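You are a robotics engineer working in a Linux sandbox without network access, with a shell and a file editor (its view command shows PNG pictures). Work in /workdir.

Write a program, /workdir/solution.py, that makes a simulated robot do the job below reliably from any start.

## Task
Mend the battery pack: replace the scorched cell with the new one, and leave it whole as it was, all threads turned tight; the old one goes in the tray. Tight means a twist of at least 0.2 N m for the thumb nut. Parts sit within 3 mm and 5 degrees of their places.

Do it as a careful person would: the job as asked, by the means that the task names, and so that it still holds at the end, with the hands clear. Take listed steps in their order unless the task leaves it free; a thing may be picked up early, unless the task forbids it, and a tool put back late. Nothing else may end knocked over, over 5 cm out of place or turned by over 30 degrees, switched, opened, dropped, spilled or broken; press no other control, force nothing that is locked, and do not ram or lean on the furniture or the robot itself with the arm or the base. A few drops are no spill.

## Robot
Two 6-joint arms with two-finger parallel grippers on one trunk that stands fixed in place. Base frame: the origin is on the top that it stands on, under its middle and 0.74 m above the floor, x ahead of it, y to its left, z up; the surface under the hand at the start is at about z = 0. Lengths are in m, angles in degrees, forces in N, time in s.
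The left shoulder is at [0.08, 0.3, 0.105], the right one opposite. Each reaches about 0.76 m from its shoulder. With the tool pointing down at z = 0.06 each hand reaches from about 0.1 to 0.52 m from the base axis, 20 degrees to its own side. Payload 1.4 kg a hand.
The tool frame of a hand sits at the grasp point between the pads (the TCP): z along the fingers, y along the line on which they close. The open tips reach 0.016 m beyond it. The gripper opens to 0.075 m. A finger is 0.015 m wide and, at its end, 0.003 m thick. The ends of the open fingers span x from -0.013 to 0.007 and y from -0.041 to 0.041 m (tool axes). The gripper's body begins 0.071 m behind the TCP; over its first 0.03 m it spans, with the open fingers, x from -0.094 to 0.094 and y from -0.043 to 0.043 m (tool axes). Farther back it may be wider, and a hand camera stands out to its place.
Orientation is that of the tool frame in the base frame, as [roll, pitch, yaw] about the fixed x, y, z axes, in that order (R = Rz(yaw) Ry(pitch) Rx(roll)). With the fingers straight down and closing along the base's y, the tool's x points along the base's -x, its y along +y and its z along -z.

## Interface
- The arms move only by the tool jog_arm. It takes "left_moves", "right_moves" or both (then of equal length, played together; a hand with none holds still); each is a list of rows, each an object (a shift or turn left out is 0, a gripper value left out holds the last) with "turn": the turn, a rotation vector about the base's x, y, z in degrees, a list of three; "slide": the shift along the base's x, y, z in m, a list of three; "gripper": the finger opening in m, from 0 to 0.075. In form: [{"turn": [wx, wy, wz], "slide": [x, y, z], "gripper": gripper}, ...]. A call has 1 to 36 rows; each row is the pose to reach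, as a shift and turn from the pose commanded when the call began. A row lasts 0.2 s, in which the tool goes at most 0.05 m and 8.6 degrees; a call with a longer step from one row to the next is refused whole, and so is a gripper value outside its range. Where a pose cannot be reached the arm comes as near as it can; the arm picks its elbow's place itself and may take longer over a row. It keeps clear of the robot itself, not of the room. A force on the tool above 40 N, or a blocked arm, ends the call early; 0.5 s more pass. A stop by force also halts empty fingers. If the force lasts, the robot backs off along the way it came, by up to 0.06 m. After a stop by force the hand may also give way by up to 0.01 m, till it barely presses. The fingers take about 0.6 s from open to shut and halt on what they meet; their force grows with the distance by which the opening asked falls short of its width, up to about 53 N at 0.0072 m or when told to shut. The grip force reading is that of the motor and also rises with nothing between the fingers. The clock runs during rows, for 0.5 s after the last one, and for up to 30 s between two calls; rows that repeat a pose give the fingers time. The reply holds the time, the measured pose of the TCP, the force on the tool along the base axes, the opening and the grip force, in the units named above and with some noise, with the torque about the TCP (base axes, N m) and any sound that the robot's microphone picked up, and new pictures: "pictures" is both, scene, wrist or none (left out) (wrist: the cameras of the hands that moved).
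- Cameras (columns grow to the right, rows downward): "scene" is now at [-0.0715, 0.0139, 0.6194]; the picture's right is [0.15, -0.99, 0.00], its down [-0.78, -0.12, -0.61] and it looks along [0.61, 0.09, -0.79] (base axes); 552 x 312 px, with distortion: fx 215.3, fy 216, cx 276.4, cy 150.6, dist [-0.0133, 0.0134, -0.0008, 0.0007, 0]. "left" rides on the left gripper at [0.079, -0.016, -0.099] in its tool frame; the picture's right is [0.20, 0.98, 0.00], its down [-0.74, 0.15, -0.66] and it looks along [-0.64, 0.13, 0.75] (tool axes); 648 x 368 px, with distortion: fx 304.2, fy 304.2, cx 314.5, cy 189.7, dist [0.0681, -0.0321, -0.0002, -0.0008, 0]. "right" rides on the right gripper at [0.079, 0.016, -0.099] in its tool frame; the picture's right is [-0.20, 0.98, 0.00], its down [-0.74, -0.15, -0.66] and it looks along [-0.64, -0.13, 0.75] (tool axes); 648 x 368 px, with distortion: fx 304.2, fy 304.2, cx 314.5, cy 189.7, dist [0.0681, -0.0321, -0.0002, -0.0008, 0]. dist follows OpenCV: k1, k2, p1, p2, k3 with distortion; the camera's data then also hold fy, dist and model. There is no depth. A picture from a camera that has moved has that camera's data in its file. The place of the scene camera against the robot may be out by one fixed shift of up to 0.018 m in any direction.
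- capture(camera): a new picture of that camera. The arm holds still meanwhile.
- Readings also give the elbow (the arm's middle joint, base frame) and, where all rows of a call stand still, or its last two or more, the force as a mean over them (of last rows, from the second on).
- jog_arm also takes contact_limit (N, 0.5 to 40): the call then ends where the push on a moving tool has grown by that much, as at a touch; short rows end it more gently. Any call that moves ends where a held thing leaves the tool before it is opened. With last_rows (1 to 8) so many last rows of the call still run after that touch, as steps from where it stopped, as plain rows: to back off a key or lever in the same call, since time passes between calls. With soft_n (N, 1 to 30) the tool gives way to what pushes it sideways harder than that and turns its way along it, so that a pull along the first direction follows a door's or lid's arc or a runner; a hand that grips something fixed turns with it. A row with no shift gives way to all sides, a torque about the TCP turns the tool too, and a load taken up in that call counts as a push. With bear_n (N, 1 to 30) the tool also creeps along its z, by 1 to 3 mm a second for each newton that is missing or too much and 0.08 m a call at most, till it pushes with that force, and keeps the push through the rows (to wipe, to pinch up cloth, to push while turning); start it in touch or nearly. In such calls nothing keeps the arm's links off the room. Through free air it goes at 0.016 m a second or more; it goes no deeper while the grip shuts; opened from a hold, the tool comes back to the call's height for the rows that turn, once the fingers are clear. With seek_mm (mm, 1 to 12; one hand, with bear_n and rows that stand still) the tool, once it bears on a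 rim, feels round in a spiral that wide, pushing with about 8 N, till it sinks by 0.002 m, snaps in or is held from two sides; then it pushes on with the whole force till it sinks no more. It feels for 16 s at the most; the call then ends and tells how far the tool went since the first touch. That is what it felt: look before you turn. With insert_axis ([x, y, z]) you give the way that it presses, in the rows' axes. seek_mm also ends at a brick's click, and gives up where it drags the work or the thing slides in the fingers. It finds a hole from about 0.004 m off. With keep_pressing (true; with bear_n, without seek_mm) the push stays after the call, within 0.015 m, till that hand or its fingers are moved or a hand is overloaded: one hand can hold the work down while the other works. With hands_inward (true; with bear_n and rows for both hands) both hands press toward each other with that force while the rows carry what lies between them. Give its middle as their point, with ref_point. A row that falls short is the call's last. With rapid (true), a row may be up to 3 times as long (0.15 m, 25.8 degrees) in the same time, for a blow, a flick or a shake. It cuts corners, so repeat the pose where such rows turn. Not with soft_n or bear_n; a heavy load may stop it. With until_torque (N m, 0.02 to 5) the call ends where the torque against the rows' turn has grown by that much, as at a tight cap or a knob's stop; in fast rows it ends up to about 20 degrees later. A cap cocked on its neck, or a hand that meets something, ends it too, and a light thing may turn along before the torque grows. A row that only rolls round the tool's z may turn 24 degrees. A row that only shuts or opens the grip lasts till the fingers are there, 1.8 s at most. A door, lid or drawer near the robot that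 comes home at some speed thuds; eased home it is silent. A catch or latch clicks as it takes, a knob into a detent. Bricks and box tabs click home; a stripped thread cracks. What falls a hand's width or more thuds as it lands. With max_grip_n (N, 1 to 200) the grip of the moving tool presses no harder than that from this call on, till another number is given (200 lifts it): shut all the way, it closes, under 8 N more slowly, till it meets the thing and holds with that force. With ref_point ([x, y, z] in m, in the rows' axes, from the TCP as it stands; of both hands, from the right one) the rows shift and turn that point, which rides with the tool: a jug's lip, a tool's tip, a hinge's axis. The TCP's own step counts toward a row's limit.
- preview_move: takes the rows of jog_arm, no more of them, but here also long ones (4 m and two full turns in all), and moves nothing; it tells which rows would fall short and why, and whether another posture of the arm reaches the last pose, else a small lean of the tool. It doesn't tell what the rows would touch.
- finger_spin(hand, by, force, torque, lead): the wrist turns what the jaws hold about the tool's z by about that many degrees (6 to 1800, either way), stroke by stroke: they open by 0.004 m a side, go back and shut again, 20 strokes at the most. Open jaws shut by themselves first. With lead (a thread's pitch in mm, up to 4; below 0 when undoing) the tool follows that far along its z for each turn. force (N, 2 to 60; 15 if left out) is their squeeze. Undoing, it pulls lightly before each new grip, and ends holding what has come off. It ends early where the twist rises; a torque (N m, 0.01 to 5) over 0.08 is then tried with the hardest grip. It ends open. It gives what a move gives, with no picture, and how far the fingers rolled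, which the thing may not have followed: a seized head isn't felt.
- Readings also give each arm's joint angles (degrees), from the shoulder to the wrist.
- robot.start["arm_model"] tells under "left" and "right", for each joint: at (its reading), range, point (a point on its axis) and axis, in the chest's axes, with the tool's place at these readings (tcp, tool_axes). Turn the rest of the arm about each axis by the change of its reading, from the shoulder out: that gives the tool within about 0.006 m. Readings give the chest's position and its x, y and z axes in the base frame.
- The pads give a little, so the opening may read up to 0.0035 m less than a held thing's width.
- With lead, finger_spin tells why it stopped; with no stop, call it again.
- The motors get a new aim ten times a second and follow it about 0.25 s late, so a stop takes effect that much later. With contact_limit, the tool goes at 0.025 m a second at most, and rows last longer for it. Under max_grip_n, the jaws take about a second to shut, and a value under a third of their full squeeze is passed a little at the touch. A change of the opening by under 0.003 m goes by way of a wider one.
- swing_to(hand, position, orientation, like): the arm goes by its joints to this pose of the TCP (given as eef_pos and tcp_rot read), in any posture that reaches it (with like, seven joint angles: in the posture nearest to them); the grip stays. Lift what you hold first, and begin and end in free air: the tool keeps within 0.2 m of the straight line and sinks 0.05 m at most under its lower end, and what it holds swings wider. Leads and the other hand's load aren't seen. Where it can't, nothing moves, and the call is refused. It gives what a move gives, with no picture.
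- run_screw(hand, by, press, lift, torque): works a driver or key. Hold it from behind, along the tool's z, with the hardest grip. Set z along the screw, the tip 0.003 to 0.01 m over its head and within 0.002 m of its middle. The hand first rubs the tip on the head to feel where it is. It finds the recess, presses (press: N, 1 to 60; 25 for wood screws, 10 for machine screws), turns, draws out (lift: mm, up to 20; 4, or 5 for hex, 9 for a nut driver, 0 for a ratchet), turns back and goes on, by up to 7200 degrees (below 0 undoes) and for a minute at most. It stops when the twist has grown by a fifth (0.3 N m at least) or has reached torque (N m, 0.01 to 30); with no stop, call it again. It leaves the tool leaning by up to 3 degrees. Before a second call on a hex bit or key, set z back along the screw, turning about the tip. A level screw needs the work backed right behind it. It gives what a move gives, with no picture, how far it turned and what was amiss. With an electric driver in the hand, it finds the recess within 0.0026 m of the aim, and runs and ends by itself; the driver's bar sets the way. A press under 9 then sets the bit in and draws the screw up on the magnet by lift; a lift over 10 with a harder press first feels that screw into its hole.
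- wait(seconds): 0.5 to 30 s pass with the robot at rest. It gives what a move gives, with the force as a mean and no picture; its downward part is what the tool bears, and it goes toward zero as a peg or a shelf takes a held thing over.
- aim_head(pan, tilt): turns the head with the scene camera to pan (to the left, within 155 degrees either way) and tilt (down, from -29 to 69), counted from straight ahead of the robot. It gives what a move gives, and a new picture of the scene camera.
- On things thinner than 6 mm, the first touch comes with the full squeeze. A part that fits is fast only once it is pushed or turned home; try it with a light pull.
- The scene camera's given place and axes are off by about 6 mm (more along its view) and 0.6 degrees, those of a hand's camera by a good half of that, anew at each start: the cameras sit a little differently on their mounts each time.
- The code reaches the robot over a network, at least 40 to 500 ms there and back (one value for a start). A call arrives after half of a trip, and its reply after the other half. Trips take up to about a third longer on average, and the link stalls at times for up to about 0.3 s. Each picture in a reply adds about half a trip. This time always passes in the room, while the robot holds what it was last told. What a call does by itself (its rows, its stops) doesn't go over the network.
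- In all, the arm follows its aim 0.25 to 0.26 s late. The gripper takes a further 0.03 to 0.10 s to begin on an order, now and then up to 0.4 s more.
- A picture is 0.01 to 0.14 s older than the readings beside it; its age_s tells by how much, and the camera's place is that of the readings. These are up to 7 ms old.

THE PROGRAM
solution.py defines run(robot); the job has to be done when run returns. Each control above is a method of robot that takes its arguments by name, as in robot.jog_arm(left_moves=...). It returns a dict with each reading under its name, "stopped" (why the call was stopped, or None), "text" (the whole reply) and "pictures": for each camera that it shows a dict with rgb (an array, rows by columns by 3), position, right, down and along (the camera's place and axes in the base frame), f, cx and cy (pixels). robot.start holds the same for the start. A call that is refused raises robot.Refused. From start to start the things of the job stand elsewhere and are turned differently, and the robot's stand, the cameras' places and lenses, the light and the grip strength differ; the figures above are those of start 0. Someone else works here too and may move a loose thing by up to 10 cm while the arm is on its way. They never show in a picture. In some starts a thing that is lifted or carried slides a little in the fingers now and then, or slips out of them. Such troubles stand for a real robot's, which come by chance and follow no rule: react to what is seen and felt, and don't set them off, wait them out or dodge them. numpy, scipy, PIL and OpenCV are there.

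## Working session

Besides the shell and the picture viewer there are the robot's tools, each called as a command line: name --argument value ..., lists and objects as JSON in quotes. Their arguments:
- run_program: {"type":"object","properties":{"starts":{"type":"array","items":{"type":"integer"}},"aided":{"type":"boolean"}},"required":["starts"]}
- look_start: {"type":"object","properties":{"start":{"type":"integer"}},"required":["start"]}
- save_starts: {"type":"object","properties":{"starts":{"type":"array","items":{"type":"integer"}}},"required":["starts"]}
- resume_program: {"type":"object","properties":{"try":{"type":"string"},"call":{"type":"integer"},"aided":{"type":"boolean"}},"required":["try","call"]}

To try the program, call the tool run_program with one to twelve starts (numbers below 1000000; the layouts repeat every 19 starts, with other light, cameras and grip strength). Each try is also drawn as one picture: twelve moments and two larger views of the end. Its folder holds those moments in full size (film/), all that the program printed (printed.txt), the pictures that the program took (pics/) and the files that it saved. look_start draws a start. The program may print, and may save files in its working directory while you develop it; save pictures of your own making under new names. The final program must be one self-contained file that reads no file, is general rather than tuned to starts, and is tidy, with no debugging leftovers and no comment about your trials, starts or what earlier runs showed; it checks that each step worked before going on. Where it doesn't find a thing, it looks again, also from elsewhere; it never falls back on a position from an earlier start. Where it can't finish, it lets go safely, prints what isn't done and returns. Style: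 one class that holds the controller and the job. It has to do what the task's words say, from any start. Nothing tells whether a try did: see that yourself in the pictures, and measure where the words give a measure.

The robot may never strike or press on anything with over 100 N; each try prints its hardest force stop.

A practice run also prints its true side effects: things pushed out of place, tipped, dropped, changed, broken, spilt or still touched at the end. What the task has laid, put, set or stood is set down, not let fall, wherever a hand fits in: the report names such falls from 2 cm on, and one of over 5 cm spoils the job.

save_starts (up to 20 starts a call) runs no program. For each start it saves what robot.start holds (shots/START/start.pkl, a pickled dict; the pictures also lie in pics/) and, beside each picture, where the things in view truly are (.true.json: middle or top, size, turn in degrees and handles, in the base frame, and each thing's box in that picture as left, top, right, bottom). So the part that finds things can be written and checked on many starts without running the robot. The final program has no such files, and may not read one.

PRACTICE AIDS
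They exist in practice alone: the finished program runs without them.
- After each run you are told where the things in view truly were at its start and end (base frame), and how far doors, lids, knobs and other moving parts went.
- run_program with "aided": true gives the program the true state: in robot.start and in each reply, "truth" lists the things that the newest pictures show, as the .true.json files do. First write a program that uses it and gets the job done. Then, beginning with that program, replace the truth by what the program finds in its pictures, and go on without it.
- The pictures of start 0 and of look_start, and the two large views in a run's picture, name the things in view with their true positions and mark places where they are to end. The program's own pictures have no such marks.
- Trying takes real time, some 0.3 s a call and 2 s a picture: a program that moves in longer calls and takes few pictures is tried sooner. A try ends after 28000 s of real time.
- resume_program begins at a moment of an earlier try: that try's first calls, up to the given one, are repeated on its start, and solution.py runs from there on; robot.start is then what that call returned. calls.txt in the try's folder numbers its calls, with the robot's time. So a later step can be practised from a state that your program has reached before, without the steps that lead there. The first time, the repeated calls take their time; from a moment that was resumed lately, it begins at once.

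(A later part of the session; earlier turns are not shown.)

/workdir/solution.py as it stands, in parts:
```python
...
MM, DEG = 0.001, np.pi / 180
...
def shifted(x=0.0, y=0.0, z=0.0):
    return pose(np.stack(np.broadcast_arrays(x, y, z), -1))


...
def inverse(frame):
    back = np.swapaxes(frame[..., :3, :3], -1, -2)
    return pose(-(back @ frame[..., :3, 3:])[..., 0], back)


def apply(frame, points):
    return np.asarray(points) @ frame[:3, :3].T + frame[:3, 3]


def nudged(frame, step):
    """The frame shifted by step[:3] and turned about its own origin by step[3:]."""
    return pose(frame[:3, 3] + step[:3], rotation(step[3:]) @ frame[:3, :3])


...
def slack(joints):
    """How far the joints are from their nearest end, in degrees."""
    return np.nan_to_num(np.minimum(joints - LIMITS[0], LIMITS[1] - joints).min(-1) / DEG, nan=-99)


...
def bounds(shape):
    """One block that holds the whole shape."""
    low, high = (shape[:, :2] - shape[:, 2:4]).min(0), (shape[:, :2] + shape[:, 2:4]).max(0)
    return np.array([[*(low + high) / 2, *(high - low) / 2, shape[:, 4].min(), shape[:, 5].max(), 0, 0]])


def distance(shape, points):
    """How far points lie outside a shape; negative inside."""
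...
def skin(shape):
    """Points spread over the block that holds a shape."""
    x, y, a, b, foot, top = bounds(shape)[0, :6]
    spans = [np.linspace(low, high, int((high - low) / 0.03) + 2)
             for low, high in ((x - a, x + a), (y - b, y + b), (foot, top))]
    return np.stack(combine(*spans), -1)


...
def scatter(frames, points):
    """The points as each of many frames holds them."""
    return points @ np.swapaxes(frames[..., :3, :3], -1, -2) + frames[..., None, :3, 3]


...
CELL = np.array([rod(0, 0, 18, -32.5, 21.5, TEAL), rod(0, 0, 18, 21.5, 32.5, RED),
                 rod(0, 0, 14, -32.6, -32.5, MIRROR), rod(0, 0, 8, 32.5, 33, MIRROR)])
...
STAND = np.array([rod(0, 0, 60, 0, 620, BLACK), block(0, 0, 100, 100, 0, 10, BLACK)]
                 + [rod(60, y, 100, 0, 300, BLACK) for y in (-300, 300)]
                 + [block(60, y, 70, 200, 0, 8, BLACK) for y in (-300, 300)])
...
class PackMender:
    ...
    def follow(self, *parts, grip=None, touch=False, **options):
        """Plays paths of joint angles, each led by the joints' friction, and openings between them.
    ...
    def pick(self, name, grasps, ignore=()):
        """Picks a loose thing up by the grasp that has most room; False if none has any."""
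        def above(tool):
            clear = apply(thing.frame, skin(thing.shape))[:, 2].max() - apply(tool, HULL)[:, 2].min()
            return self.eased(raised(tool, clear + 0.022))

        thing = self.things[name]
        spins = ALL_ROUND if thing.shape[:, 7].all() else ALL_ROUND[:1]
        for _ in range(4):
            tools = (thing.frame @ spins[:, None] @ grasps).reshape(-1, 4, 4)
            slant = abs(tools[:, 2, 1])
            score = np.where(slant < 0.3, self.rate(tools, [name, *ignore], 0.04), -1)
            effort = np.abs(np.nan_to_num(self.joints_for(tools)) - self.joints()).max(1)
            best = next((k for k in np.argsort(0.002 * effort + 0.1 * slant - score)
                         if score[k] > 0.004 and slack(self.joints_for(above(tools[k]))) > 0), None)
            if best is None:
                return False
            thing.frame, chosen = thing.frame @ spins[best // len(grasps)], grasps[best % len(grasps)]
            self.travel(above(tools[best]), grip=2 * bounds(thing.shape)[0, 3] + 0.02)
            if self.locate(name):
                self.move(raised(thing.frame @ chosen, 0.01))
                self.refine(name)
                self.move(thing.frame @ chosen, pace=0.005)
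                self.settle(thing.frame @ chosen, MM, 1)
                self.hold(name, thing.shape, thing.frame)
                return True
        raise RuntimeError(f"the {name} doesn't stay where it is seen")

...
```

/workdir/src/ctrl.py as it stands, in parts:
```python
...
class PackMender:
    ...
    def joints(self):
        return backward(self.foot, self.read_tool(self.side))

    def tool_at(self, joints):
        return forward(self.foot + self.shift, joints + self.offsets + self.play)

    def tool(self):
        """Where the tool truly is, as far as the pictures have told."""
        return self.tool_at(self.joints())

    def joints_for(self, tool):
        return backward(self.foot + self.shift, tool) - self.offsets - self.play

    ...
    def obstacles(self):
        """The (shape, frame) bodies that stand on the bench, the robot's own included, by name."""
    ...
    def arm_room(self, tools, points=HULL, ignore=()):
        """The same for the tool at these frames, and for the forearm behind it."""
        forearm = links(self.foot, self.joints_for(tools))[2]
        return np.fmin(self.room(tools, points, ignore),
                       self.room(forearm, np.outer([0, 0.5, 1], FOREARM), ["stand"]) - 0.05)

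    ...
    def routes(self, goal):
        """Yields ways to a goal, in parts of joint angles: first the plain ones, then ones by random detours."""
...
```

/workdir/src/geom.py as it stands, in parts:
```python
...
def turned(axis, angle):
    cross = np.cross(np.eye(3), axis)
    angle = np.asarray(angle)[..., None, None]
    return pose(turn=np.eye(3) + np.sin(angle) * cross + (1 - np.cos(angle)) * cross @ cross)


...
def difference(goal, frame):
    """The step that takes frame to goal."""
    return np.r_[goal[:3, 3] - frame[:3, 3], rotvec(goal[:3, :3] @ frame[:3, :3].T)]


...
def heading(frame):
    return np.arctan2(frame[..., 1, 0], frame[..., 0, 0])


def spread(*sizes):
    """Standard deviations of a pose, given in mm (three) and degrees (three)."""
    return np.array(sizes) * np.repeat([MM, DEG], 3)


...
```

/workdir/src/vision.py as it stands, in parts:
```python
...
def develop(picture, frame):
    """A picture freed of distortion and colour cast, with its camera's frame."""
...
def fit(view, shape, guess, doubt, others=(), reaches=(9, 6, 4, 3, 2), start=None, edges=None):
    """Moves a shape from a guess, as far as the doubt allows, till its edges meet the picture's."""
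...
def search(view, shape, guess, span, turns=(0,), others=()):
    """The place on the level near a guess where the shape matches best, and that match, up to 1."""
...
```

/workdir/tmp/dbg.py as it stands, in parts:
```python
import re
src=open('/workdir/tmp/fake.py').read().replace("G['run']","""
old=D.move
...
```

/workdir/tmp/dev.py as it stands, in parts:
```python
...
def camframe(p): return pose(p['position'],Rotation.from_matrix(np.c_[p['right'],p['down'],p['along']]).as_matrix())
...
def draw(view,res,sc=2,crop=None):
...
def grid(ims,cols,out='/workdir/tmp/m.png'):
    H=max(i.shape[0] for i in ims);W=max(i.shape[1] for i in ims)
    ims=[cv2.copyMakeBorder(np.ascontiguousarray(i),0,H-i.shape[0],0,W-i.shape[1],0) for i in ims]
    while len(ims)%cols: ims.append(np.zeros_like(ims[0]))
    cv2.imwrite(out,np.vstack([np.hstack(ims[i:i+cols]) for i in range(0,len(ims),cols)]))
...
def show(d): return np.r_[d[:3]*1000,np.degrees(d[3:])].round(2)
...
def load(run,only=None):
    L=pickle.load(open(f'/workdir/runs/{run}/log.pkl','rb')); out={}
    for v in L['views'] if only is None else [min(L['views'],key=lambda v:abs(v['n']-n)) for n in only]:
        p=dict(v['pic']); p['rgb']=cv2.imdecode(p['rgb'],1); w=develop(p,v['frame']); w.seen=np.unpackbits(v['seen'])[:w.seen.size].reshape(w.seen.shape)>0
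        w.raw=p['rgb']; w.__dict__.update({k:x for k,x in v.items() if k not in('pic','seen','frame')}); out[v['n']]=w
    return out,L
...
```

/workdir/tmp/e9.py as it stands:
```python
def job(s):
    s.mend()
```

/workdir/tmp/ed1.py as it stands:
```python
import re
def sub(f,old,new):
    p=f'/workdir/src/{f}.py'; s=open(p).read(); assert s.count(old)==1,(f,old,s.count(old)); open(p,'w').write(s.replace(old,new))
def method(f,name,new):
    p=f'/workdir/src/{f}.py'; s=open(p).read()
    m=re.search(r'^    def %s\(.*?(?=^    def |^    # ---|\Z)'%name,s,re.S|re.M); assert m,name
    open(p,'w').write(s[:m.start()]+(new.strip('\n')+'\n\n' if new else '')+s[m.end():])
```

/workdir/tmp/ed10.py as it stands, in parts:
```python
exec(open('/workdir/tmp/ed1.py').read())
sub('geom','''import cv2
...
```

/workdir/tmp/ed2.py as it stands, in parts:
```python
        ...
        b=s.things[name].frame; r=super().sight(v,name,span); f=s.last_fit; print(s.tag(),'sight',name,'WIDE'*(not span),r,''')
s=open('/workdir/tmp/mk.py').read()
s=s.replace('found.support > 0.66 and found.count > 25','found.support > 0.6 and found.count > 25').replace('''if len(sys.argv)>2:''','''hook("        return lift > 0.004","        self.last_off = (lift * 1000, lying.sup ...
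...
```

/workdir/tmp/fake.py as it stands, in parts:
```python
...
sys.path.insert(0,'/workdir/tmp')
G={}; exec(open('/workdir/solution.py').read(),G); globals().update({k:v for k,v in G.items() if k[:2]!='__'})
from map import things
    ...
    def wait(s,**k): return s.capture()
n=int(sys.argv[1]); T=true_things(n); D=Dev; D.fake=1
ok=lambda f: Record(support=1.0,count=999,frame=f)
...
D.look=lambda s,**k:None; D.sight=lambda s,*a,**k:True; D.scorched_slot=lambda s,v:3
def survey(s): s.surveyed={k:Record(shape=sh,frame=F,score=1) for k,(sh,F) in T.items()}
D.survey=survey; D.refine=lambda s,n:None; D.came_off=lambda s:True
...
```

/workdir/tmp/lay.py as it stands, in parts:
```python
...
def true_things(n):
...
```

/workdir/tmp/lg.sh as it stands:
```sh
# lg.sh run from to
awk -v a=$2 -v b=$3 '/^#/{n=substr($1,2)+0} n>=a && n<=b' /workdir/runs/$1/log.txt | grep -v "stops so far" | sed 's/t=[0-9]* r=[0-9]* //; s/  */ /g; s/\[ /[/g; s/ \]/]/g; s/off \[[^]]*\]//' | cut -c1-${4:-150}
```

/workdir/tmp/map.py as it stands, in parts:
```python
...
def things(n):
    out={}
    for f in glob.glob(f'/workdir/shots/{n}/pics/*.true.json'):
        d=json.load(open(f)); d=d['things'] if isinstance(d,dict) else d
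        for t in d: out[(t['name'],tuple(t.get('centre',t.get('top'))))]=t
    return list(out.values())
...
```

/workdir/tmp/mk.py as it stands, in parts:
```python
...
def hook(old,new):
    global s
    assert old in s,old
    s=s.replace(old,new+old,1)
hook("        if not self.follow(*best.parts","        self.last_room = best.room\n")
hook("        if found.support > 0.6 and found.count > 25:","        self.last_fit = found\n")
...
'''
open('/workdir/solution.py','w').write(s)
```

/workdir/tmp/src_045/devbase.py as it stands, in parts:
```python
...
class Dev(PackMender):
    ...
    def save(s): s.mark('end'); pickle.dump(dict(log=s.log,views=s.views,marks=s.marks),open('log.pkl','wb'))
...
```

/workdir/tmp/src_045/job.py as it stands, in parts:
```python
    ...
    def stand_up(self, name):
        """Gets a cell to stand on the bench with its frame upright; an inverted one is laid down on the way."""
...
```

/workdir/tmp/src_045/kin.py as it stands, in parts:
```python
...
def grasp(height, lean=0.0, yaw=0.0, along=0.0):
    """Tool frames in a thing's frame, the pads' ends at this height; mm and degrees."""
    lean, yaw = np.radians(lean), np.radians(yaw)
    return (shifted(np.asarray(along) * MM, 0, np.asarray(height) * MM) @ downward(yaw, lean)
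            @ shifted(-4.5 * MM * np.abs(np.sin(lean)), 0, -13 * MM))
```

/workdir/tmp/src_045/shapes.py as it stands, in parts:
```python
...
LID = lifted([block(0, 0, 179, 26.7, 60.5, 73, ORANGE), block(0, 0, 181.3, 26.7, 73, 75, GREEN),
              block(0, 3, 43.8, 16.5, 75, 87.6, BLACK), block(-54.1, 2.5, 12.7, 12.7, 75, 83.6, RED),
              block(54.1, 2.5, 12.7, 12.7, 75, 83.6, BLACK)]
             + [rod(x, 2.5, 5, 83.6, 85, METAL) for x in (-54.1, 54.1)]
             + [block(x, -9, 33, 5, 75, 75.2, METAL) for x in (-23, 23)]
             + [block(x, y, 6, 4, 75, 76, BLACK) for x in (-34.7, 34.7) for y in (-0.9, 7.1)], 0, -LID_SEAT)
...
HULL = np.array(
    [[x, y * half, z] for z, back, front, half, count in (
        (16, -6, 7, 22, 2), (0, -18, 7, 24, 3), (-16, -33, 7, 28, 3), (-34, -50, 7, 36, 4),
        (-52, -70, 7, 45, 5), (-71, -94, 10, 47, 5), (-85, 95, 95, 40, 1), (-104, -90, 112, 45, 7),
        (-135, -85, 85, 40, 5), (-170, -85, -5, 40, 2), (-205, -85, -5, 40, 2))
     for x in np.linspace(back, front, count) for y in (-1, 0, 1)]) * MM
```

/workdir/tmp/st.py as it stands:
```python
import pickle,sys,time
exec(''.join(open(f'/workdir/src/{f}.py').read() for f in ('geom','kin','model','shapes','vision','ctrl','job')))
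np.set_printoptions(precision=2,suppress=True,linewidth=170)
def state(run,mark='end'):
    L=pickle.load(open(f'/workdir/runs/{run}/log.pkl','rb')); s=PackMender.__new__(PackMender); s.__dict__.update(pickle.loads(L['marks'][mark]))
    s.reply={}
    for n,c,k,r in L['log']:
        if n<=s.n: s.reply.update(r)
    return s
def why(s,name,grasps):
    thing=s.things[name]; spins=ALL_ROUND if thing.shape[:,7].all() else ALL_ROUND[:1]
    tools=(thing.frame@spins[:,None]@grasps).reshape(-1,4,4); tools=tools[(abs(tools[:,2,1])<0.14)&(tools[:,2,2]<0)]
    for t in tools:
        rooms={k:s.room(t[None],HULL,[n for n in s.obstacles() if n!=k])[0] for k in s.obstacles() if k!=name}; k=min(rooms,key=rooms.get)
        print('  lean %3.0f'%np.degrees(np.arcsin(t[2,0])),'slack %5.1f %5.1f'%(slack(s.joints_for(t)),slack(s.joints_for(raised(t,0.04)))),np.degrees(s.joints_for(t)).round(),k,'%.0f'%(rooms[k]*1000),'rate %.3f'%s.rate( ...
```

```bash
cd /workdir && cp tmp/final_046.py solution.py; d=$(ls -d runs/0*_start66 | tail -1); echo $d; grep -v truth $d/log.txt | cut -c1-170 | head -50
```

```text
runs/047_start66
#0 t=0 r=0 MARK choose_arm
#1 t=0 r=7 survey tray 0.96 (319,-13 y156) pack 0.48 (382,-257 y-3) holder 0.87 (141,7 y135) leaflet 0.92 (563,-83 y-45) new cell 0.55 (131,-149 y3)
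#2 t=0 r=10 MARK get_bearings
#3 t=9 r=11 travel to [ 315. -275.  169.] [ 6. -2. 95. 77.  1. -9.] room 24 miss [ 1.   0.7 -1.5  0.3 -0.2  0.2]
#4 t=9 r=25 pack 0.81 395 [ 0.   0.  -5.7 -1.5  0.4  0. ] off [ 0.5 -0.1 -1.1  1.2  0.7] at [ 381.1 -259.7] -0.8
    slot None [inf inf inf inf inf inf]
#5 t=9 r=37 survey tray 0.96 (319,-13 y156) pack 0.49 (386,-259 y-3) holder 0.87 (141,7 y135) leaflet 0.92 (563,-83 y-45) new cell 0.56 (131,-149 y3)
#6 t=32 r=40 travel to [ 339. -333.  146.] [ -9.  -1. 100.  74.  17. -69.] room 48 miss [-0.2  0.5  1.1 -0.  -0.3 -0.1]
#7 t=32 r=43 pack 0.85 692 [-2.9 -1.3  2.4  0.1  0.2 -0.2] off [ 0.  -0.2 -0.8  1.1  1.1] at [ 379.6 -261.1] -1.3
    slot 3 [ 0.59  0.74  0.75 -0.16  0.77  0.69]
#8 t=39 r=47 travel to [ 321. -200.  146.] [ 25.  -0.  99.  74. -20.  67.] room 35 miss [-0.3 -3.3  0.3 -0.1  0.1 -0.5]
#9 t=39 r=51 pack 0.85 635 [-2.1 -0.8  0.5  0.   0.9 -0. ] off [ 0.  -0.1 -1.2  0.7  2.5] at [ 379.9 -262.9] -2.7
#9 t=39 r=51 MARK bring_pack_near
#10 t=49 r=59 travel to [ 380. -263.  118.] [ 6. 22. 81. 78. -1.  6.] room 9 miss [0.6 3.7 2.3 0.6 0.4 0.5]
#11 t=49 r=61 pack 0.85 566 [-2.4  0.8  0.1 -0.1  0.4  0.1] off [ 0.1 -0.2 -1.3  0.7  2.5] at [ 379.3 -262.5] -2.7
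#12 t=54 r=63 move [ 379.3 -262.5   78.5] miss [ 1.2  0.3 -0.7  0.3 -0.2 -0.1] F [-1.7, -0.6, -1.2]
#13 t=55 r=64 move [ 379.3 -262.5   78.5] miss [-0.4 -0.6 -1.3 -0.2  0.1 -0. ] F [-3.4, -0.1, -2.2]
#14 t=56 r=67 grip 0.000 tool [ 379.8 -262.    79.7] F [-2.1, -0.2, 0.0] [0.03, -0.01, -0.01] gap 0.0265 52.4
#15 t=59 r=73 move [ 379.8 -262.    93.7] miss [-4.3 -0.5  7.  -0.1  0.2  0. ] F [3.8, 0.4, -2.7]
#16 t=60 r=78 move [ 379.8 -262.    88.7] miss [ 1.5  0.3  4.5 -0.  -1.1  0.1] F [-2.6, 0.8, -6.7]
#17 t=63 r=85 move [ 320.4 -262.4   88.7] miss [-0.2 -1.6 -2.1 -0.   0.1  0.1] F [0.5, -0.4, -5.7]
#18 t=65 r=93 touch [ 320.4 -262.4   72.7] miss [ 1.3  0.1 -7.6 -0.1  0.1  0.1] F [2.9, 0.2, -0.8]
#19 t=67 r=96 grip 0.038 tool [ 319.2 -262.8   80.3] F [3.7, 1.7, 0.0] [-0.04, 0.0, -0.01] gap 0.0385 0.0
#20 t=69 r=97 move [ 319.2 -262.8  115.3] miss [ 0.8  0.4 -9.  -0.2  1.   0.1] F [1.2, 0.9, 0.5]
#21 t=69 r=99 pack 0.87 556 [ 0.   0.9  0.2 -0.   0.2  0. ] off [ 0.1 -0.2 -1.4  0.7  2.4] at [ 318.8 -261.5] -2.7
#21 t=69 r=99 MARK stand_up new cell
Trying again: the arm finds no way to a place
#22 t=74 r=103 grip 0.038 tool [ 317.2 -262.8  124.2] F [1.3, 0.2, 1.6] [-0.03, 0.01, -0.02] gap 0.0385 0.0
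#23 t=75 r=104 move [ 317.2 -262.8  140. ] miss [-0.3  0.  -0.7  0.   0.1 -0.2] F [-4.1, -0.4, -2.2]
Trying again: the arm finds no way to a place
#24 t=79 r=107 grip 0.038 tool [ 317.5 -262.7  140.8] F [-3.1, -0.1, -1.4] [0.0, -0.03, -0.05] gap 0.0385 0.1
#25 t=80 r=108 move [ 317.5 -262.7  140.8] miss [-0.1  0.  -0.1  0.   0.   0. ] F [-3.3, 0.0, -1.7]
Trying again: the arm finds no way to a place
#26 t=83 r=111 grip 0.038 tool [ 317.7 -262.7  141. ] F [-2.8, 0.0, -2.8] [0.05, -0.04, -0.01] gap 0.0385 0.0
#27 t=85 r=111 move [ 317.7 -262.7  141. ] miss [-0.1  0.   0.   0.   0.   0. ] F [-1.5, 0.2, -1.1]
Trying again: the arm finds no way to a place
#28 t=88 r=114 grip 0.038 tool [ 317.9 -262.7  141. ] F [-1.9, -0.4, -1.2] [-0.01, -0.06, -0.03] gap 0.0385 0.0
#29 t=89 r=115 move [ 317.9 -262.7  141. ] miss [0. 0. 0. 0. 0. 0.] F [-1.5, 0.1, -0.9]
#30 t=92 r=119 grip 0.038 tool [ 317.9 -262.7  141.1] F [-2.2, -0.6, -0.9] [0.01, -0.03, -0.03] gap 0.0385 0.0
#31 t=94 r=119 move [ 317.9 -262.7  141.1] miss [ 0.  -0.2 -0.1 -0.   0.1  0. ] F [-1.5, -0.4, -0.6]
Stopped, as the arm finds no way to a place. Not done: stand the new cell the right way up, take off the first nut, take off the second nut, take off the board and spacer
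#31 t=94 r=119 MARK end
```

```bash
cd /workdir; cat > tmp/a66.py <<'E'
exec(open('/workdir/tmp/st.py').read())
s=state('047_start66','stand_up new cell'); s.troubles=RuntimeError,ValueError
print({k:(t.frame[:3,3]*1000).round() for k,t in s.things.items()}, s.things['new cell'].frame[2,2])
T=s.travel
def travel(goal,**k):
    print('goal',(goal[:3,3]*1000).round(),np.degrees(s.joints_for(goal)).round(),'from',np.degrees(s.joints()).round(),'axis',goal[:3,2])
    obs=s.obstacles()
    def rooms(j):
        t=s.tool_at(j); r={n:s.arm_room(t,HULL,[m for m in obs if m!=n]).min() for n in obs}; return {n:int(v*1000) for n,v in r.items() if v<0.02}
    print(rooms(s.joints_for(goal)[None]))
    res=[]
    for i,parts in enumerate(s.routes(goal)):
        path=np.vstack([s.joints(),*parts]); res.append((s.arm_room(s.tool_at(path)).min(),i,path))
    print(len(res))
    for r,i,path in sorted(res,key=lambda r:-r[0])[:5]: print(i,len(path),rooms(path))
    raise SystemExit
s.travel=travel
why(s,'new cell',grasp(-8,[-128,128]))
s.stand_up('new cell')
E
python3 tmp/a66.py; grep -n "Trying" runs/047_start65/log.txt | cut -c1-100;  grep -n "MARK" runs/047_start65/log.txt | tail -4; grep -A3 "def grasp" src/*.py
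```

```text
{'tray': array([314., -14.,   0.]), 'holder': array([136.,   7.,   0.]), 'leaflet': array([559., -84.,   0.]), 'new cell': array([ 127., -150.,   32.])} -1.0
  lean -52 slack   6.7   4.7 [106. -17. 145.  70. -51. 107.] stand 36 rate 0.021
  lean  52 slack   1.5  -6.6 [ 34.  32. 114.  84.  23.  18.] holder 19 rate -1.000
  lean -52 slack  -9.8  -9.8 [102.  -6. 137.  78. -47. 124.] stand 28 rate -1.000
  lean  52 slack   6.7  -1.9 [ 26.  27. 121.  79.  28.  23.] pack 5 rate -1.000
  lean -52 slack -22.2 -22.2 [ 98.   2. 131.  85. -41. 136.] stand 8 rate -1.000
  lean  52 slack  12.7   3.2 [ 18.  21. 130.  73.  33.  30.] pack -22 rate -0.011
  lean -52 slack -31.9 -31.9 [ 93.   8. 125.  90. -35. 146.] stand 1 rate -1.000
  lean  52 slack  19.1   8.4 [ 11.  14. 139.  66.  38.  37.] pack -20 rate -0.020
  lean -52 slack -39.8 -39.8 [ 88.  13. 120.  95. -28. 154.] stand 2 rate -1.000
  lean  52 slack  21.2  13.0 [  3.   5. 149.  60.  42.  45.] pack -19 rate -0.019
  lean -52 slack -46.7 -46.7 [ 82.  17. 115.  98. -21. 161.] holder 3 rate -1.000
  lean  52 slack  11.2  15.6 [ -5.  -6. 159.  55.  46.  53.] pack 4 rate 0.004
  lean -52 slack -52.9 -52.9 [ 76.  20. 112. 100. -14. 167.] holder 3 rate -1.000
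  lean  52 slack   1.9   8.7 [-13. -23. 168.  55.  49.  63.] stand -20 rate -0.010
  lean -52 slack -58.6 -58.6 [ 70.  21. 110. 102.  -7. 173.] holder 3 rate -1.000
  lean  52 slack  -4.9   3.5 [-22. -49. 175.  68.  50.  72.] stand -38 rate -1.000
  lean -52 slack -67.9 -67.9 [  64.   22.  110.  102.    0. -182.] tray -1 rate -1.000
  lean  52 slack -33.7 -33.7 [179. -58. 178.  91. -46. -55.] stand -39 rate -1.000
  lean -52 slack -62.3 -62.3 [  58.   21.  111.  102.    7. -176.] tray 2 rate -1.000
  lean  52 slack  -3.9  -3.9 [149. -42. 174.  64. -51. -75.] stand -39 rate -1.000
  lean -52 slack -56.5 -56.5 [  52.   19.  113.  100.   14. -170.] tray 2 rate -1.000
  lean  52 slack   3.8   4.9 [140. -18. 166.  55. -50. -66.] stand -6 rate -0.003
  lean -52 slack -50.2 -50.2 [  46.   16.  116.   97.   21. -164.] tray 11 rate -1.000
  lean  52 slack  12.8  12.8 [132.  -3. 157.  56. -47. -56.] stand 8 rate 0.008
  lean -52 slack -43.2 -43.2 [  41.   13.  121.   94.   28. -157.] tray 38 rate -1.000
  lean  52 slack  20.5  12.1 [124.   7. 147.  61. -43. -48.] stand 15 rate 0.015
  lean -52 slack -34.9 -34.9 [  35.    7.  126.   89.   35. -149.] pack 7 rate -1.000
  lean  52 slack  17.7   7.3 [117.  16. 137.  68. -39. -40.] stand 28 rate 0.025
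  lean -52 slack -24.7 -24.7 [  30.    0.  132.   84.   41. -139.] pack -24 rate -1.000
  lean  52 slack  11.4   2.1 [109.  22. 128.  74. -34. -33.] stand 5 rate 0.003
  lean -52 slack -11.6 -11.6 [  26.   -8.  139.   77.   46. -126.] pack -24 rate -1.000
  lean  52 slack   5.5  -2.9 [102.  28. 120.  80. -29. -27.] stand -16 rate -1.000
  lean -52 slack   5.9   5.9 [  23.  -20.  146.   68.   50. -108.] pack -26 rate -0.019
  lean  52 slack   0.5  -7.5 [ 94.  33. 112.  85. -23. -21.] stand -14 rate -1.000
  lean -52 slack  16.6  16.9 [ 23. -36. 153.  58.  51. -85.] pack 4 rate 0.004
  lean  52 slack  -3.7 -11.2 [ 86.  36. 106.  89. -18. -16.] holder -9 rate -1.000
  lean -52 slack  10.1  19.4 [ 27. -55. 160.  49.  45. -57.] stand -19 rate -0.019
  lean  52 slack  -6.7 -14.0 [ 79.  39. 102.  92. -12. -11.] holder -9 rate -1.000
  lean -52 slack   6.1  15.4 [ 41. -72. 164.  45.  28. -28.] stand -42 rate -0.032
  lean  52 slack  -8.5 -15.7 [71. 41. 99. 94. -6. -7.] holder -9 rate -1.000
  lean -52 slack   5.0  11.3 [ 68. -79. 165.  44.  -5.   1.] stand -41 rate -0.025
  lean  52 slack  -9.0 -16.2 [64. 41. 98. 95. -0. -2.] holder -9 rate -1.000
  lean -52 slack   6.7  16.0 [ 93. -69. 163.  45. -34.  29.] stand -35 rate -0.029
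  lean  52 slack  -8.2 -15.4 [56. 40. 99. 94.  6.  3.] holder -9 rate -1.000
  lean -52 slack  11.4  20.5 [104. -51. 159.  51. -49.  58.] stand -5 rate -0.005
  lean  52 slack  -6.1 -13.5 [ 49.  39. 102.  92.  12.   7.] holder -9 rate -1.000
  lean -52 slack  18.1  14.6 [107. -32. 152.  60. -53.  85.] stand 24 rate 0.024
  lean  52 slack  -2.9 -10.5 [ 41.  36. 107.  88.  17.  12.] holder -1 rate -1.000
goal [ 115. -147.  118.] [118.   3. 131.  85. -40. -37.] from [ 7.  7. 97. 76. -0.  7.] axis [ 0.79 -0.12 -0.61]
{}
120
119 28 {'pack': -1, 'stand': 0}
98 29 {'pack': 14, 'stand': -4}
19 28 {'new cell': 7, 'pack': -6, 'stand': -2}
103 29 {'new cell': 8, 'pack': 12, 'stand': -6}
59 30 {'new cell': -3, 'pack': -5, 'stand': -7}
154:#148 t=471 r=564 MARK discard_old_cell
183:#171 t=528 r=618 MARK fit_new_cell
207:#190 t=563 r=646 MARK fit_lid
246:#209 t=610 r=701 MARK end
src/kin.py:def grasp(height, lean=0.0, yaw=0.0, along=0.0):
src/kin.py-    """Tool frames in a thing's frame, the pads' ends at this height; mm and degrees."""
src/kin.py-    lean, yaw = np.radians(lean), np.radians(yaw)
src/kin.py-    return (shifted(np.asarray(along) * MM, 0, np.asarray(height) * MM) @ downward(yaw, lean)
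```

```bash
cd /workdir && cat > tmp/ed11.py <<'E'
exec(open('/workdir/tmp/ed1.py').read())
method('ctrl','travel','''
    def way_to(self, goal, least=0.0):
        """The route to a goal that keeps best clear; None if it has less room than so much, and than its ends."""
        def room(joints):
            tools = self.tool_at(joints)
            return np.minimum(self.arm_room(tools, points), scatter(tools, points)[..., 2].min(-1) + 0.01)

        points = HULL if self.held is None else np.vstack([HULL, apply(self.held.frame, skin(self.held.shape))])
        at_ends = room(np.array([self.joints(), self.joints_for(goal)])).min()
        best = Record(cost=np.inf, room=-np.inf)
        for number, parts in enumerate(self.routes(goal)):
            path = np.vstack([self.joints(), *parts])
            rooms = room(np.linspace(path[:-1], path[1:], 3)[1:])
            cost = (30 * np.exp(-rooms / 0.006) + 200 * np.exp(-rooms / 0.002)).sum() + len(path) + 2 * len(parts)
            if cost < best.cost:
                best = Record(cost=cost, room=rooms.min(), parts=parts)
            if number > 12 and best.room > min(at_ends - MM, 0.015):
                break
        return best.parts if best.room >= min(at_ends - 3 * MM, least) else None

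    def travel(self, goal, **options):
        """Takes the hand, and what it holds, to a goal."""
        self.play = np.zeros(6)
        if slack(self.joints_for(goal)) < -1:
            raise RuntimeError("a place is out of the arm's reach")
        parts = self.way_to(goal)
        if not parts:
            raise RuntimeError("the arm finds no way to a place")
        if not self.follow(*parts, **options):
            raise RuntimeError(f"the hand was stopped on its way ({self.reply['stopped']})")
''')
sub('job','''                         if score[k] > 0.004 and slack(self.joints_for(above(tools[k]))) > 0), None)''',
'''                         if score[k] > 0.004 and slack(self.joints_for(above(tools[k]))) > 0
                         and self.way_to(above(tools[k]), 0.008)), None)''')
p='/workdir/tmp/mk.py'; s=open(p).read()
open(p,'w').write(s.replace('hook("        if not self.follow(*best.parts"','hook("        return best.parts if best.room"').replace("open('/workdir/solution.py','w')","open(__import__('os').environ.get('OUT','/workdir/solution.py'),'w')"))
p='/workdir/tmp/fake.py'; s=open(p).read()
s=s.replace("open('/workdir/solution.py')","open('/workdir/tmp/devsol.py')").replace("n=int(sys.argv[1]); T=true_things(n);","""seed=int(sys.argv[1]); n=seed%19; T=true_things(n)
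if seed>=19:
    dice=np.random.default_rng(seed)
    for k,(sh,F) in list(T.items()): T[k]=sh,nudged(F,dice.normal(size=6)*[.005,.005,0,0,0,(1 if k=='pack' else 3)*DEG])
    for _ in range(100*(seed//19%2==0)):
        F=shifted(*dice.uniform(-.07,.07,2))@T['new cell'][1]
        if F[0,3]>0.11 and min(distance(bounds(sh),apply(inverse(G_),F[:3,3])) for k,(sh,G_) in {**T,'stand':(STAND,np.eye(4))}.items() if k not in('new cell','stand'))>0.045 and distance(STAND,F[:3,3])>0.05: T['new cell']=CELL,F; break
""".rstrip()+"\n").replace("\n D=Dev","\nD=Dev")
s=s.replace("s.surveyed={k:Record(shape=sh,frame=F,score=1) for k,(sh,F) in T.items()}","s.surveyed={k:Record(shape=sh,frame=F,score=1) for k,(sh,F) in T.items()}")
open(p,'w').write(s)
E
python3 tmp/ed11.py; OUT=tmp/devsol.py python3 tmp/mk.py tmp/e9.py; mkdir -p tmp/fk2; (seq 19 132 | xargs -P2 -I{} sh -c 'OMP_NUM_THREADS=1 python3 tmp/fake.py {} > tmp/fk2/{}.txt 2>&1' >/dev/null 2>&1 &) ; sed -n '185,200p' runs/046_start65/calls.txt | cut -c1-150; ls runs/046_start65/pics | grep png | tr '\n' ' ' | cut -c1-2200; bash tmp/lg.sh 047_start65 190 209 150
```

```text
185 553.3 s jog_arm
186 555.1 s jog_arm
187 557.1 s jog_arm
188 558.2 s jog_arm
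189 559.4 s jog_arm
190 561.0 s jog_arm
191 568.1 s jog_arm
192 568.1 s capture
193 575.0 s jog_arm
194 575.0 s capture
195 579.3 s jog_arm
196 580.4 s jog_arm
197 582.0 s jog_arm
198 588.2 s jog_arm
199 588.2 s capture
200 593.5 s jog_arm
000_left.png 000_right.png 000_scene.png 001_scene.png 002_left.png 005_left.png 006_scene.png 009_left.png 011_left.png 014_left.png 026_left.png 029_left.png 032_left.png 034_left.png 041_left.png 047_left.png 053_left.png 059_left.png 063_left.png 072_left.png 076_left.png 080_left.png 084_left.png 088_left.png 092_left.png 096_left.png 099_left.png 102_left.png 106_left.png 109_left.png 111_left.png 119_left.png 125_left.png 129_left.png 132_left.png 136_left.png 139_left.png 143_left.png 146_left.png 150_left.png 152_left.png 157_left.png 159_left.png 163_left.png 170_left.png 172_left.png 179_left.png 186_left.png 188_left.png 195_left.png 197_left.png 200_left.png 202_left.png 208_left.png 210_left.png 215_left.png 217_left.png 227_left.png 230_left.png 235_left.png 237_left.png 286_left.png 293_left.png 295_left.png 300_left.png 302_left.png 356_left.png 363_left.png 365_left.png 367_left.png 372_left.png 374_left.png 376_left.png 387_left.png 389_left.png 394_left.png 405_left.png 412_left.png 415_left.png 421_left.png 425_left.png 428_left.png 431_left.png 434_left.png 437_left.png 441_left.png 444_left.png 447_left.png 450_left.png 452_left.png 458_left.png 469_left.png 475_left.png 478_left.png 482_left.png 485_left.png 488_left.png 491_left.png 495_left.png 498_left.png 501_left.png 504_left.png 515_left.png 517_left.png 523_left.png 525_left.png 527_left.png 529_left.png 531_left.png 533_left.png 535_left.png 542_left.png 544_left.png 550_left.png 556_left.png 563_left.png 569_left.png 576_left.png 583_left.png 589_left.png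 591_left.png 593_left.png 595_left.png 597_left.png 603_left.png 611_left.png 617_left.png 624_left.png 630_left.png 632_left.png 642_left.png 644_left.png 
#190 move [218.4 16. 109.] miss [-0.9 0.6 0.1 0.1 0.1 0.2] F [0.3, 0.3, -0.3]
#190 MARK fit_lid
#191 travel to [170. 177. 65.] [-32. -26. 138. 69. -0. -95.] room 8 miss [3. -0.5 -0.2 0. -0.4 -0.2]
#192 sight lid True 0.61 294 [0.9 -0.6 -1.5 0.1 0.3 0.6] at [160.9 159.4 -1.5]
#193 move [170.8 176.8 26.5] miss [-0.1 0.5 -0.6 -0. 0. -0.1] F [1.2, 0.1, 0.7]
#194 refine lid 0.68 344 [0. -0.4 -0.8 0.2 0. -0.]
#195 move [170.9 176.4 15.8] miss [0.2 0.2 1.3 -0.1 -0.3 0.1] F [-0.2, 0.1, -0.6]
#196 move [170.9 176.4 15.8] miss [-1.1 0.7 -0.9 0.4 0.4 -0.] F [0.5, 0.8, 1.6]
#197 grip 0.000 tool [171.8 175.7 16.8] F [0.8, 0.1, 0.1] [-0.03, 0.05, 0.0] gap 0.026 40.4
#198 travel to [213. 71. 121.] [-46. -1. 106. 75. -0. -90.] room 11 miss [-0.8 -3. 1.4 -0.3 0. -0.1]
 truth cell(216,17,39 y134 t180) spacer(197,61,109 y-140 t0) board(197,61,122 y-140 t1)
#199 in hand lid 0.59 205 [0.7 0.3 0.2 0.1 -0. 0.5] [20.6 0.3 19.2]
#199 pack 0.88 441 [-1. 1.5 -3.7 0.6 0.3 -0.3]  at [227.3 23.1] -139.7
#200 move [243. 36.5 119.7] miss [-1.1 1.2 -0.5 -0.1 0.2 0.2] F [-0.2, 1.0, -1.1]
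 truth spacer(226,23,106 y-140 t1) board(226,23,119 y-140 t1)
#201 in hand lid 0.62 217 [-0.1 0. 0.2 -0. -0.1 0.] [20.5 0.4 19.4]
#201 pack 0.71 52 [0.5 -0.6 0. -0. -0. -0.2]  at [227.1 23.2] -139.7
#202 move [242.8 36.5 116.8] miss [-0.4 0.3 1.6 -0.6 -0.1 0.1] F [2.2, -1.8, -0.5]
#203 move [242.8 36.5 116.8] miss [0.7 -0.5 -0.1 0.1 -0. 0.1] F [2.4, -2.4, -0.3]
#204 move [242.8 36.5 116.8] miss [0.9 -0.3 -0.2 0.1 -0. 0.1] F [2.4, -2.5, 0.1]
#205 touch [242.8 36.5 104.8] miss [-0.5 -0.3 -1.2 0.4 0.1 -0.2] F [0.1, 0.2, -0.4]
#206 touch [243.3 36.8 74.8] miss [0.4 0.4 -4.1 0.4 0.1 -0.2] F [0.1, -1.1, 1.4]
#207 touch [243. 36.5 77.9] miss [0.3 0.8 -1.4 0.1 -0. -0.] F [-0.4, 0.6, -0.3]
#208 grip 0.038 tool [243.2 35.8 78.9] F [0.1, -0.3, 0.9] [0.03, -0.04, -0.02] gap 0.0377 0.1
#209 move [243.2 35.8 113.9] miss [-0.7 2.5 -1.6 0.7 0.4 -0.] F [-0.6, 2.1, -1.1]
Traceback (most recent call last):
 File "solution.py", line 1861, in run
 try: job(s)
 ~~~^^^
 File "solution.py", line 1851, in job
 Dev.attempt=attempt; s.mend()
 ~~~~~~^^
 File "solution.py", line 1754, in mend
 self.attempt(*step)
 ~~~~~~~~~~~~^^^^^^^
 File "solution.py", line 1849, in attempt
 if step.__name__=='fit_nut': raise Done
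 ^^^^^^^^^^
<run_path>.job.<locals>.Done

#209 MARK end
```

```bash
cd /workdir && python3 - <<'E'
from PIL import Image,ImageDraw
ns=[227,230,235,237,286,293,295,300,302,356,363,367,372,374,376]
ns=[230,235,237,293,300,302,363,374,376]
W=Image.new('RGB',(648*3,368*3))
for i,n in enumerate(ns):
    im=Image.open(f'runs/046_start65/pics/{n:03d}_left.png').convert('RGB').rotate(180); ImageDraw.Draw(im).text((5,5),str(n),fill=(255,255,0)); W.paste(im,(i%3*648,i//3*368))
W.save('tmp/m.png')
E
```

```text
(no output)
```

View /workdir/tmp/m.png

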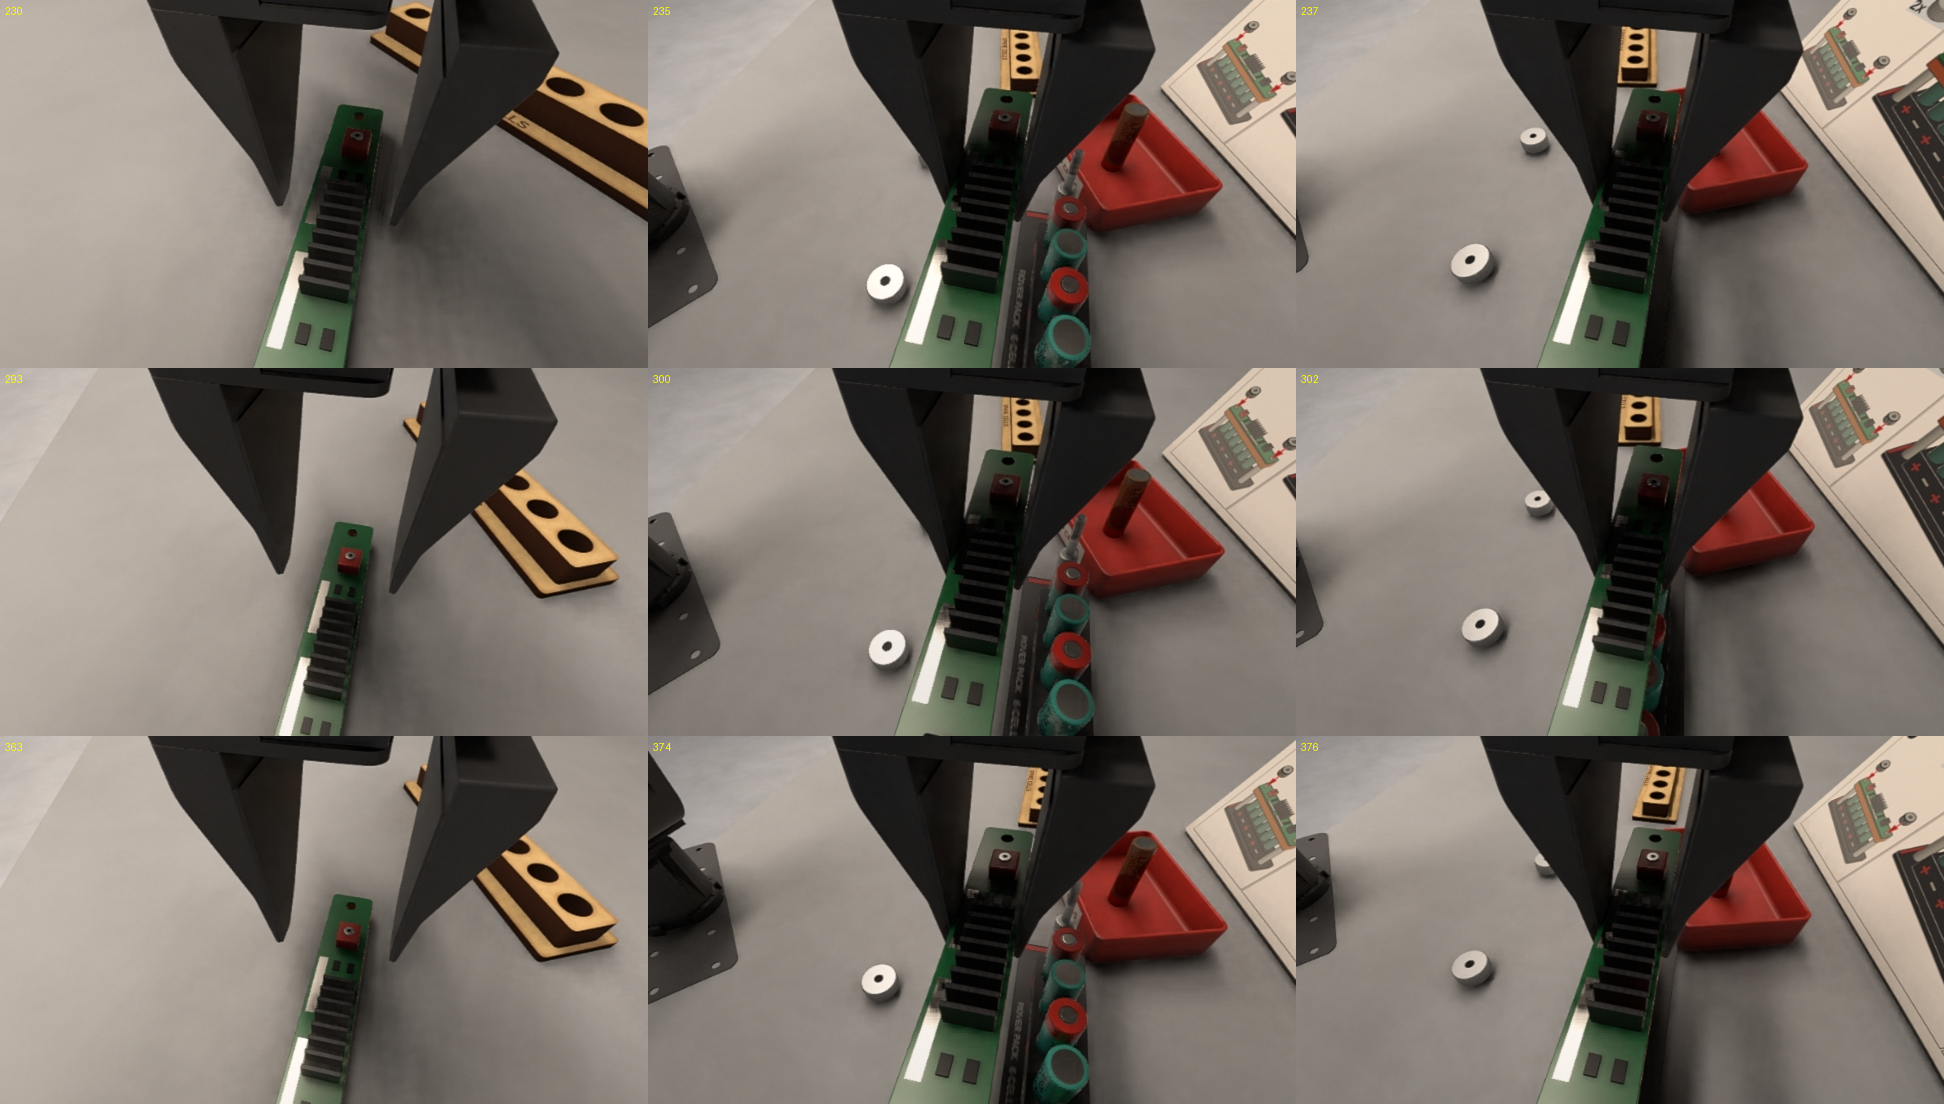

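```bash
cd /workdir && cat > tmp/a65.py <<'E'
exec(open('/workdir/tmp/dev.py').read())
import json
V,L=load('047_start65',[199]); v0=V[199]; shape=np.vstack(list(v0.fitted.values()))
st=pickle.loads(L['marks']['fit_lid']); start=pickle.load(open('runs/047_start65/log.pkl','rb'))['log']
r199=[r for n,c,k,r in start if n==199][0]; raw0=camframe(v0.pic); ims=[]
corr=inverse(raw0)@v0.frame
for n in (235,237,300,302,374,376):
    p=json.load(open(f'runs/046_start65/pics/{n}_left.json')); p['rgb']=cv2.imread(f'runs/046_start65/pics/{n}_left.png')[:,:,::-1].copy()
    if 'f' not in p: print(p.keys())
    v=develop(p,camframe(p)@corr); v.seen=v0.seen; tool=v.frame@inverse(v0.mount)
    axes=np.kron(np.eye(2),tool[:3,:3]); doubt=axes@np.diag(spread(3,0.4,3,0.5,3,0.5)**2)@axes.T
    h=fit(v,LID,tool@v0.held.frame,doubt); h2=fit(v,LID,tool@v0.held.frame,spread(3,3,3,3,3,3))
    if n in(235,300,374):
        g=search(v,shape,v0.pack,0.04,np.arange(-4,5)*4*DEG,[(LID,h.frame)])[0]
        f=max((fit(v,shape,g,spread(12,12,4,2,2,5),[(LID,h.frame)],start=g@shifted(x*MM,y*MM)@turned(Z,t*DEG)) for x,y,t in((0,0,0),(8,0,0),(-8,0,0),(0,4,3),(0,-4,-3))),key=lambda f:f.support); P=f.frame
    else: f=fit(v,shape,P,spread(2,2,2,1,1,1),[(LID,h.frame)])
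    print(n,'lid %.2f'%h.support,h.count,show(difference(inverse(tool)@h.frame,v0.held.frame)),'free %.2f'%h2.support,show(difference(inverse(tool)@h2.frame,v0.held.frame)),'pack %.2f'%f.support,f.count,(f.frame[:3,3]*1000).round(1),np.degrees(heading(f.frame)).round(1),'lid in pack',show(difference(inverse(P)@h.frame,np.eye(4))))
    ims.append(draw(v,[h,f],1))
grid(ims,2)
E
python3 tmp/a65.py; ls tmp/fk2 | wc -l
```

```text
4Traceback (most recent call last):
  File "/workdir/tmp/a65.py", line 5, in <module>
    r199=[r for n,c,k,r in start if n==199][0]; raw0=camframe(v0.pic); ims=[]
                                                              ^^^^^^
AttributeError: 'types.SimpleNamespace' object has no attribute 'pic'
```

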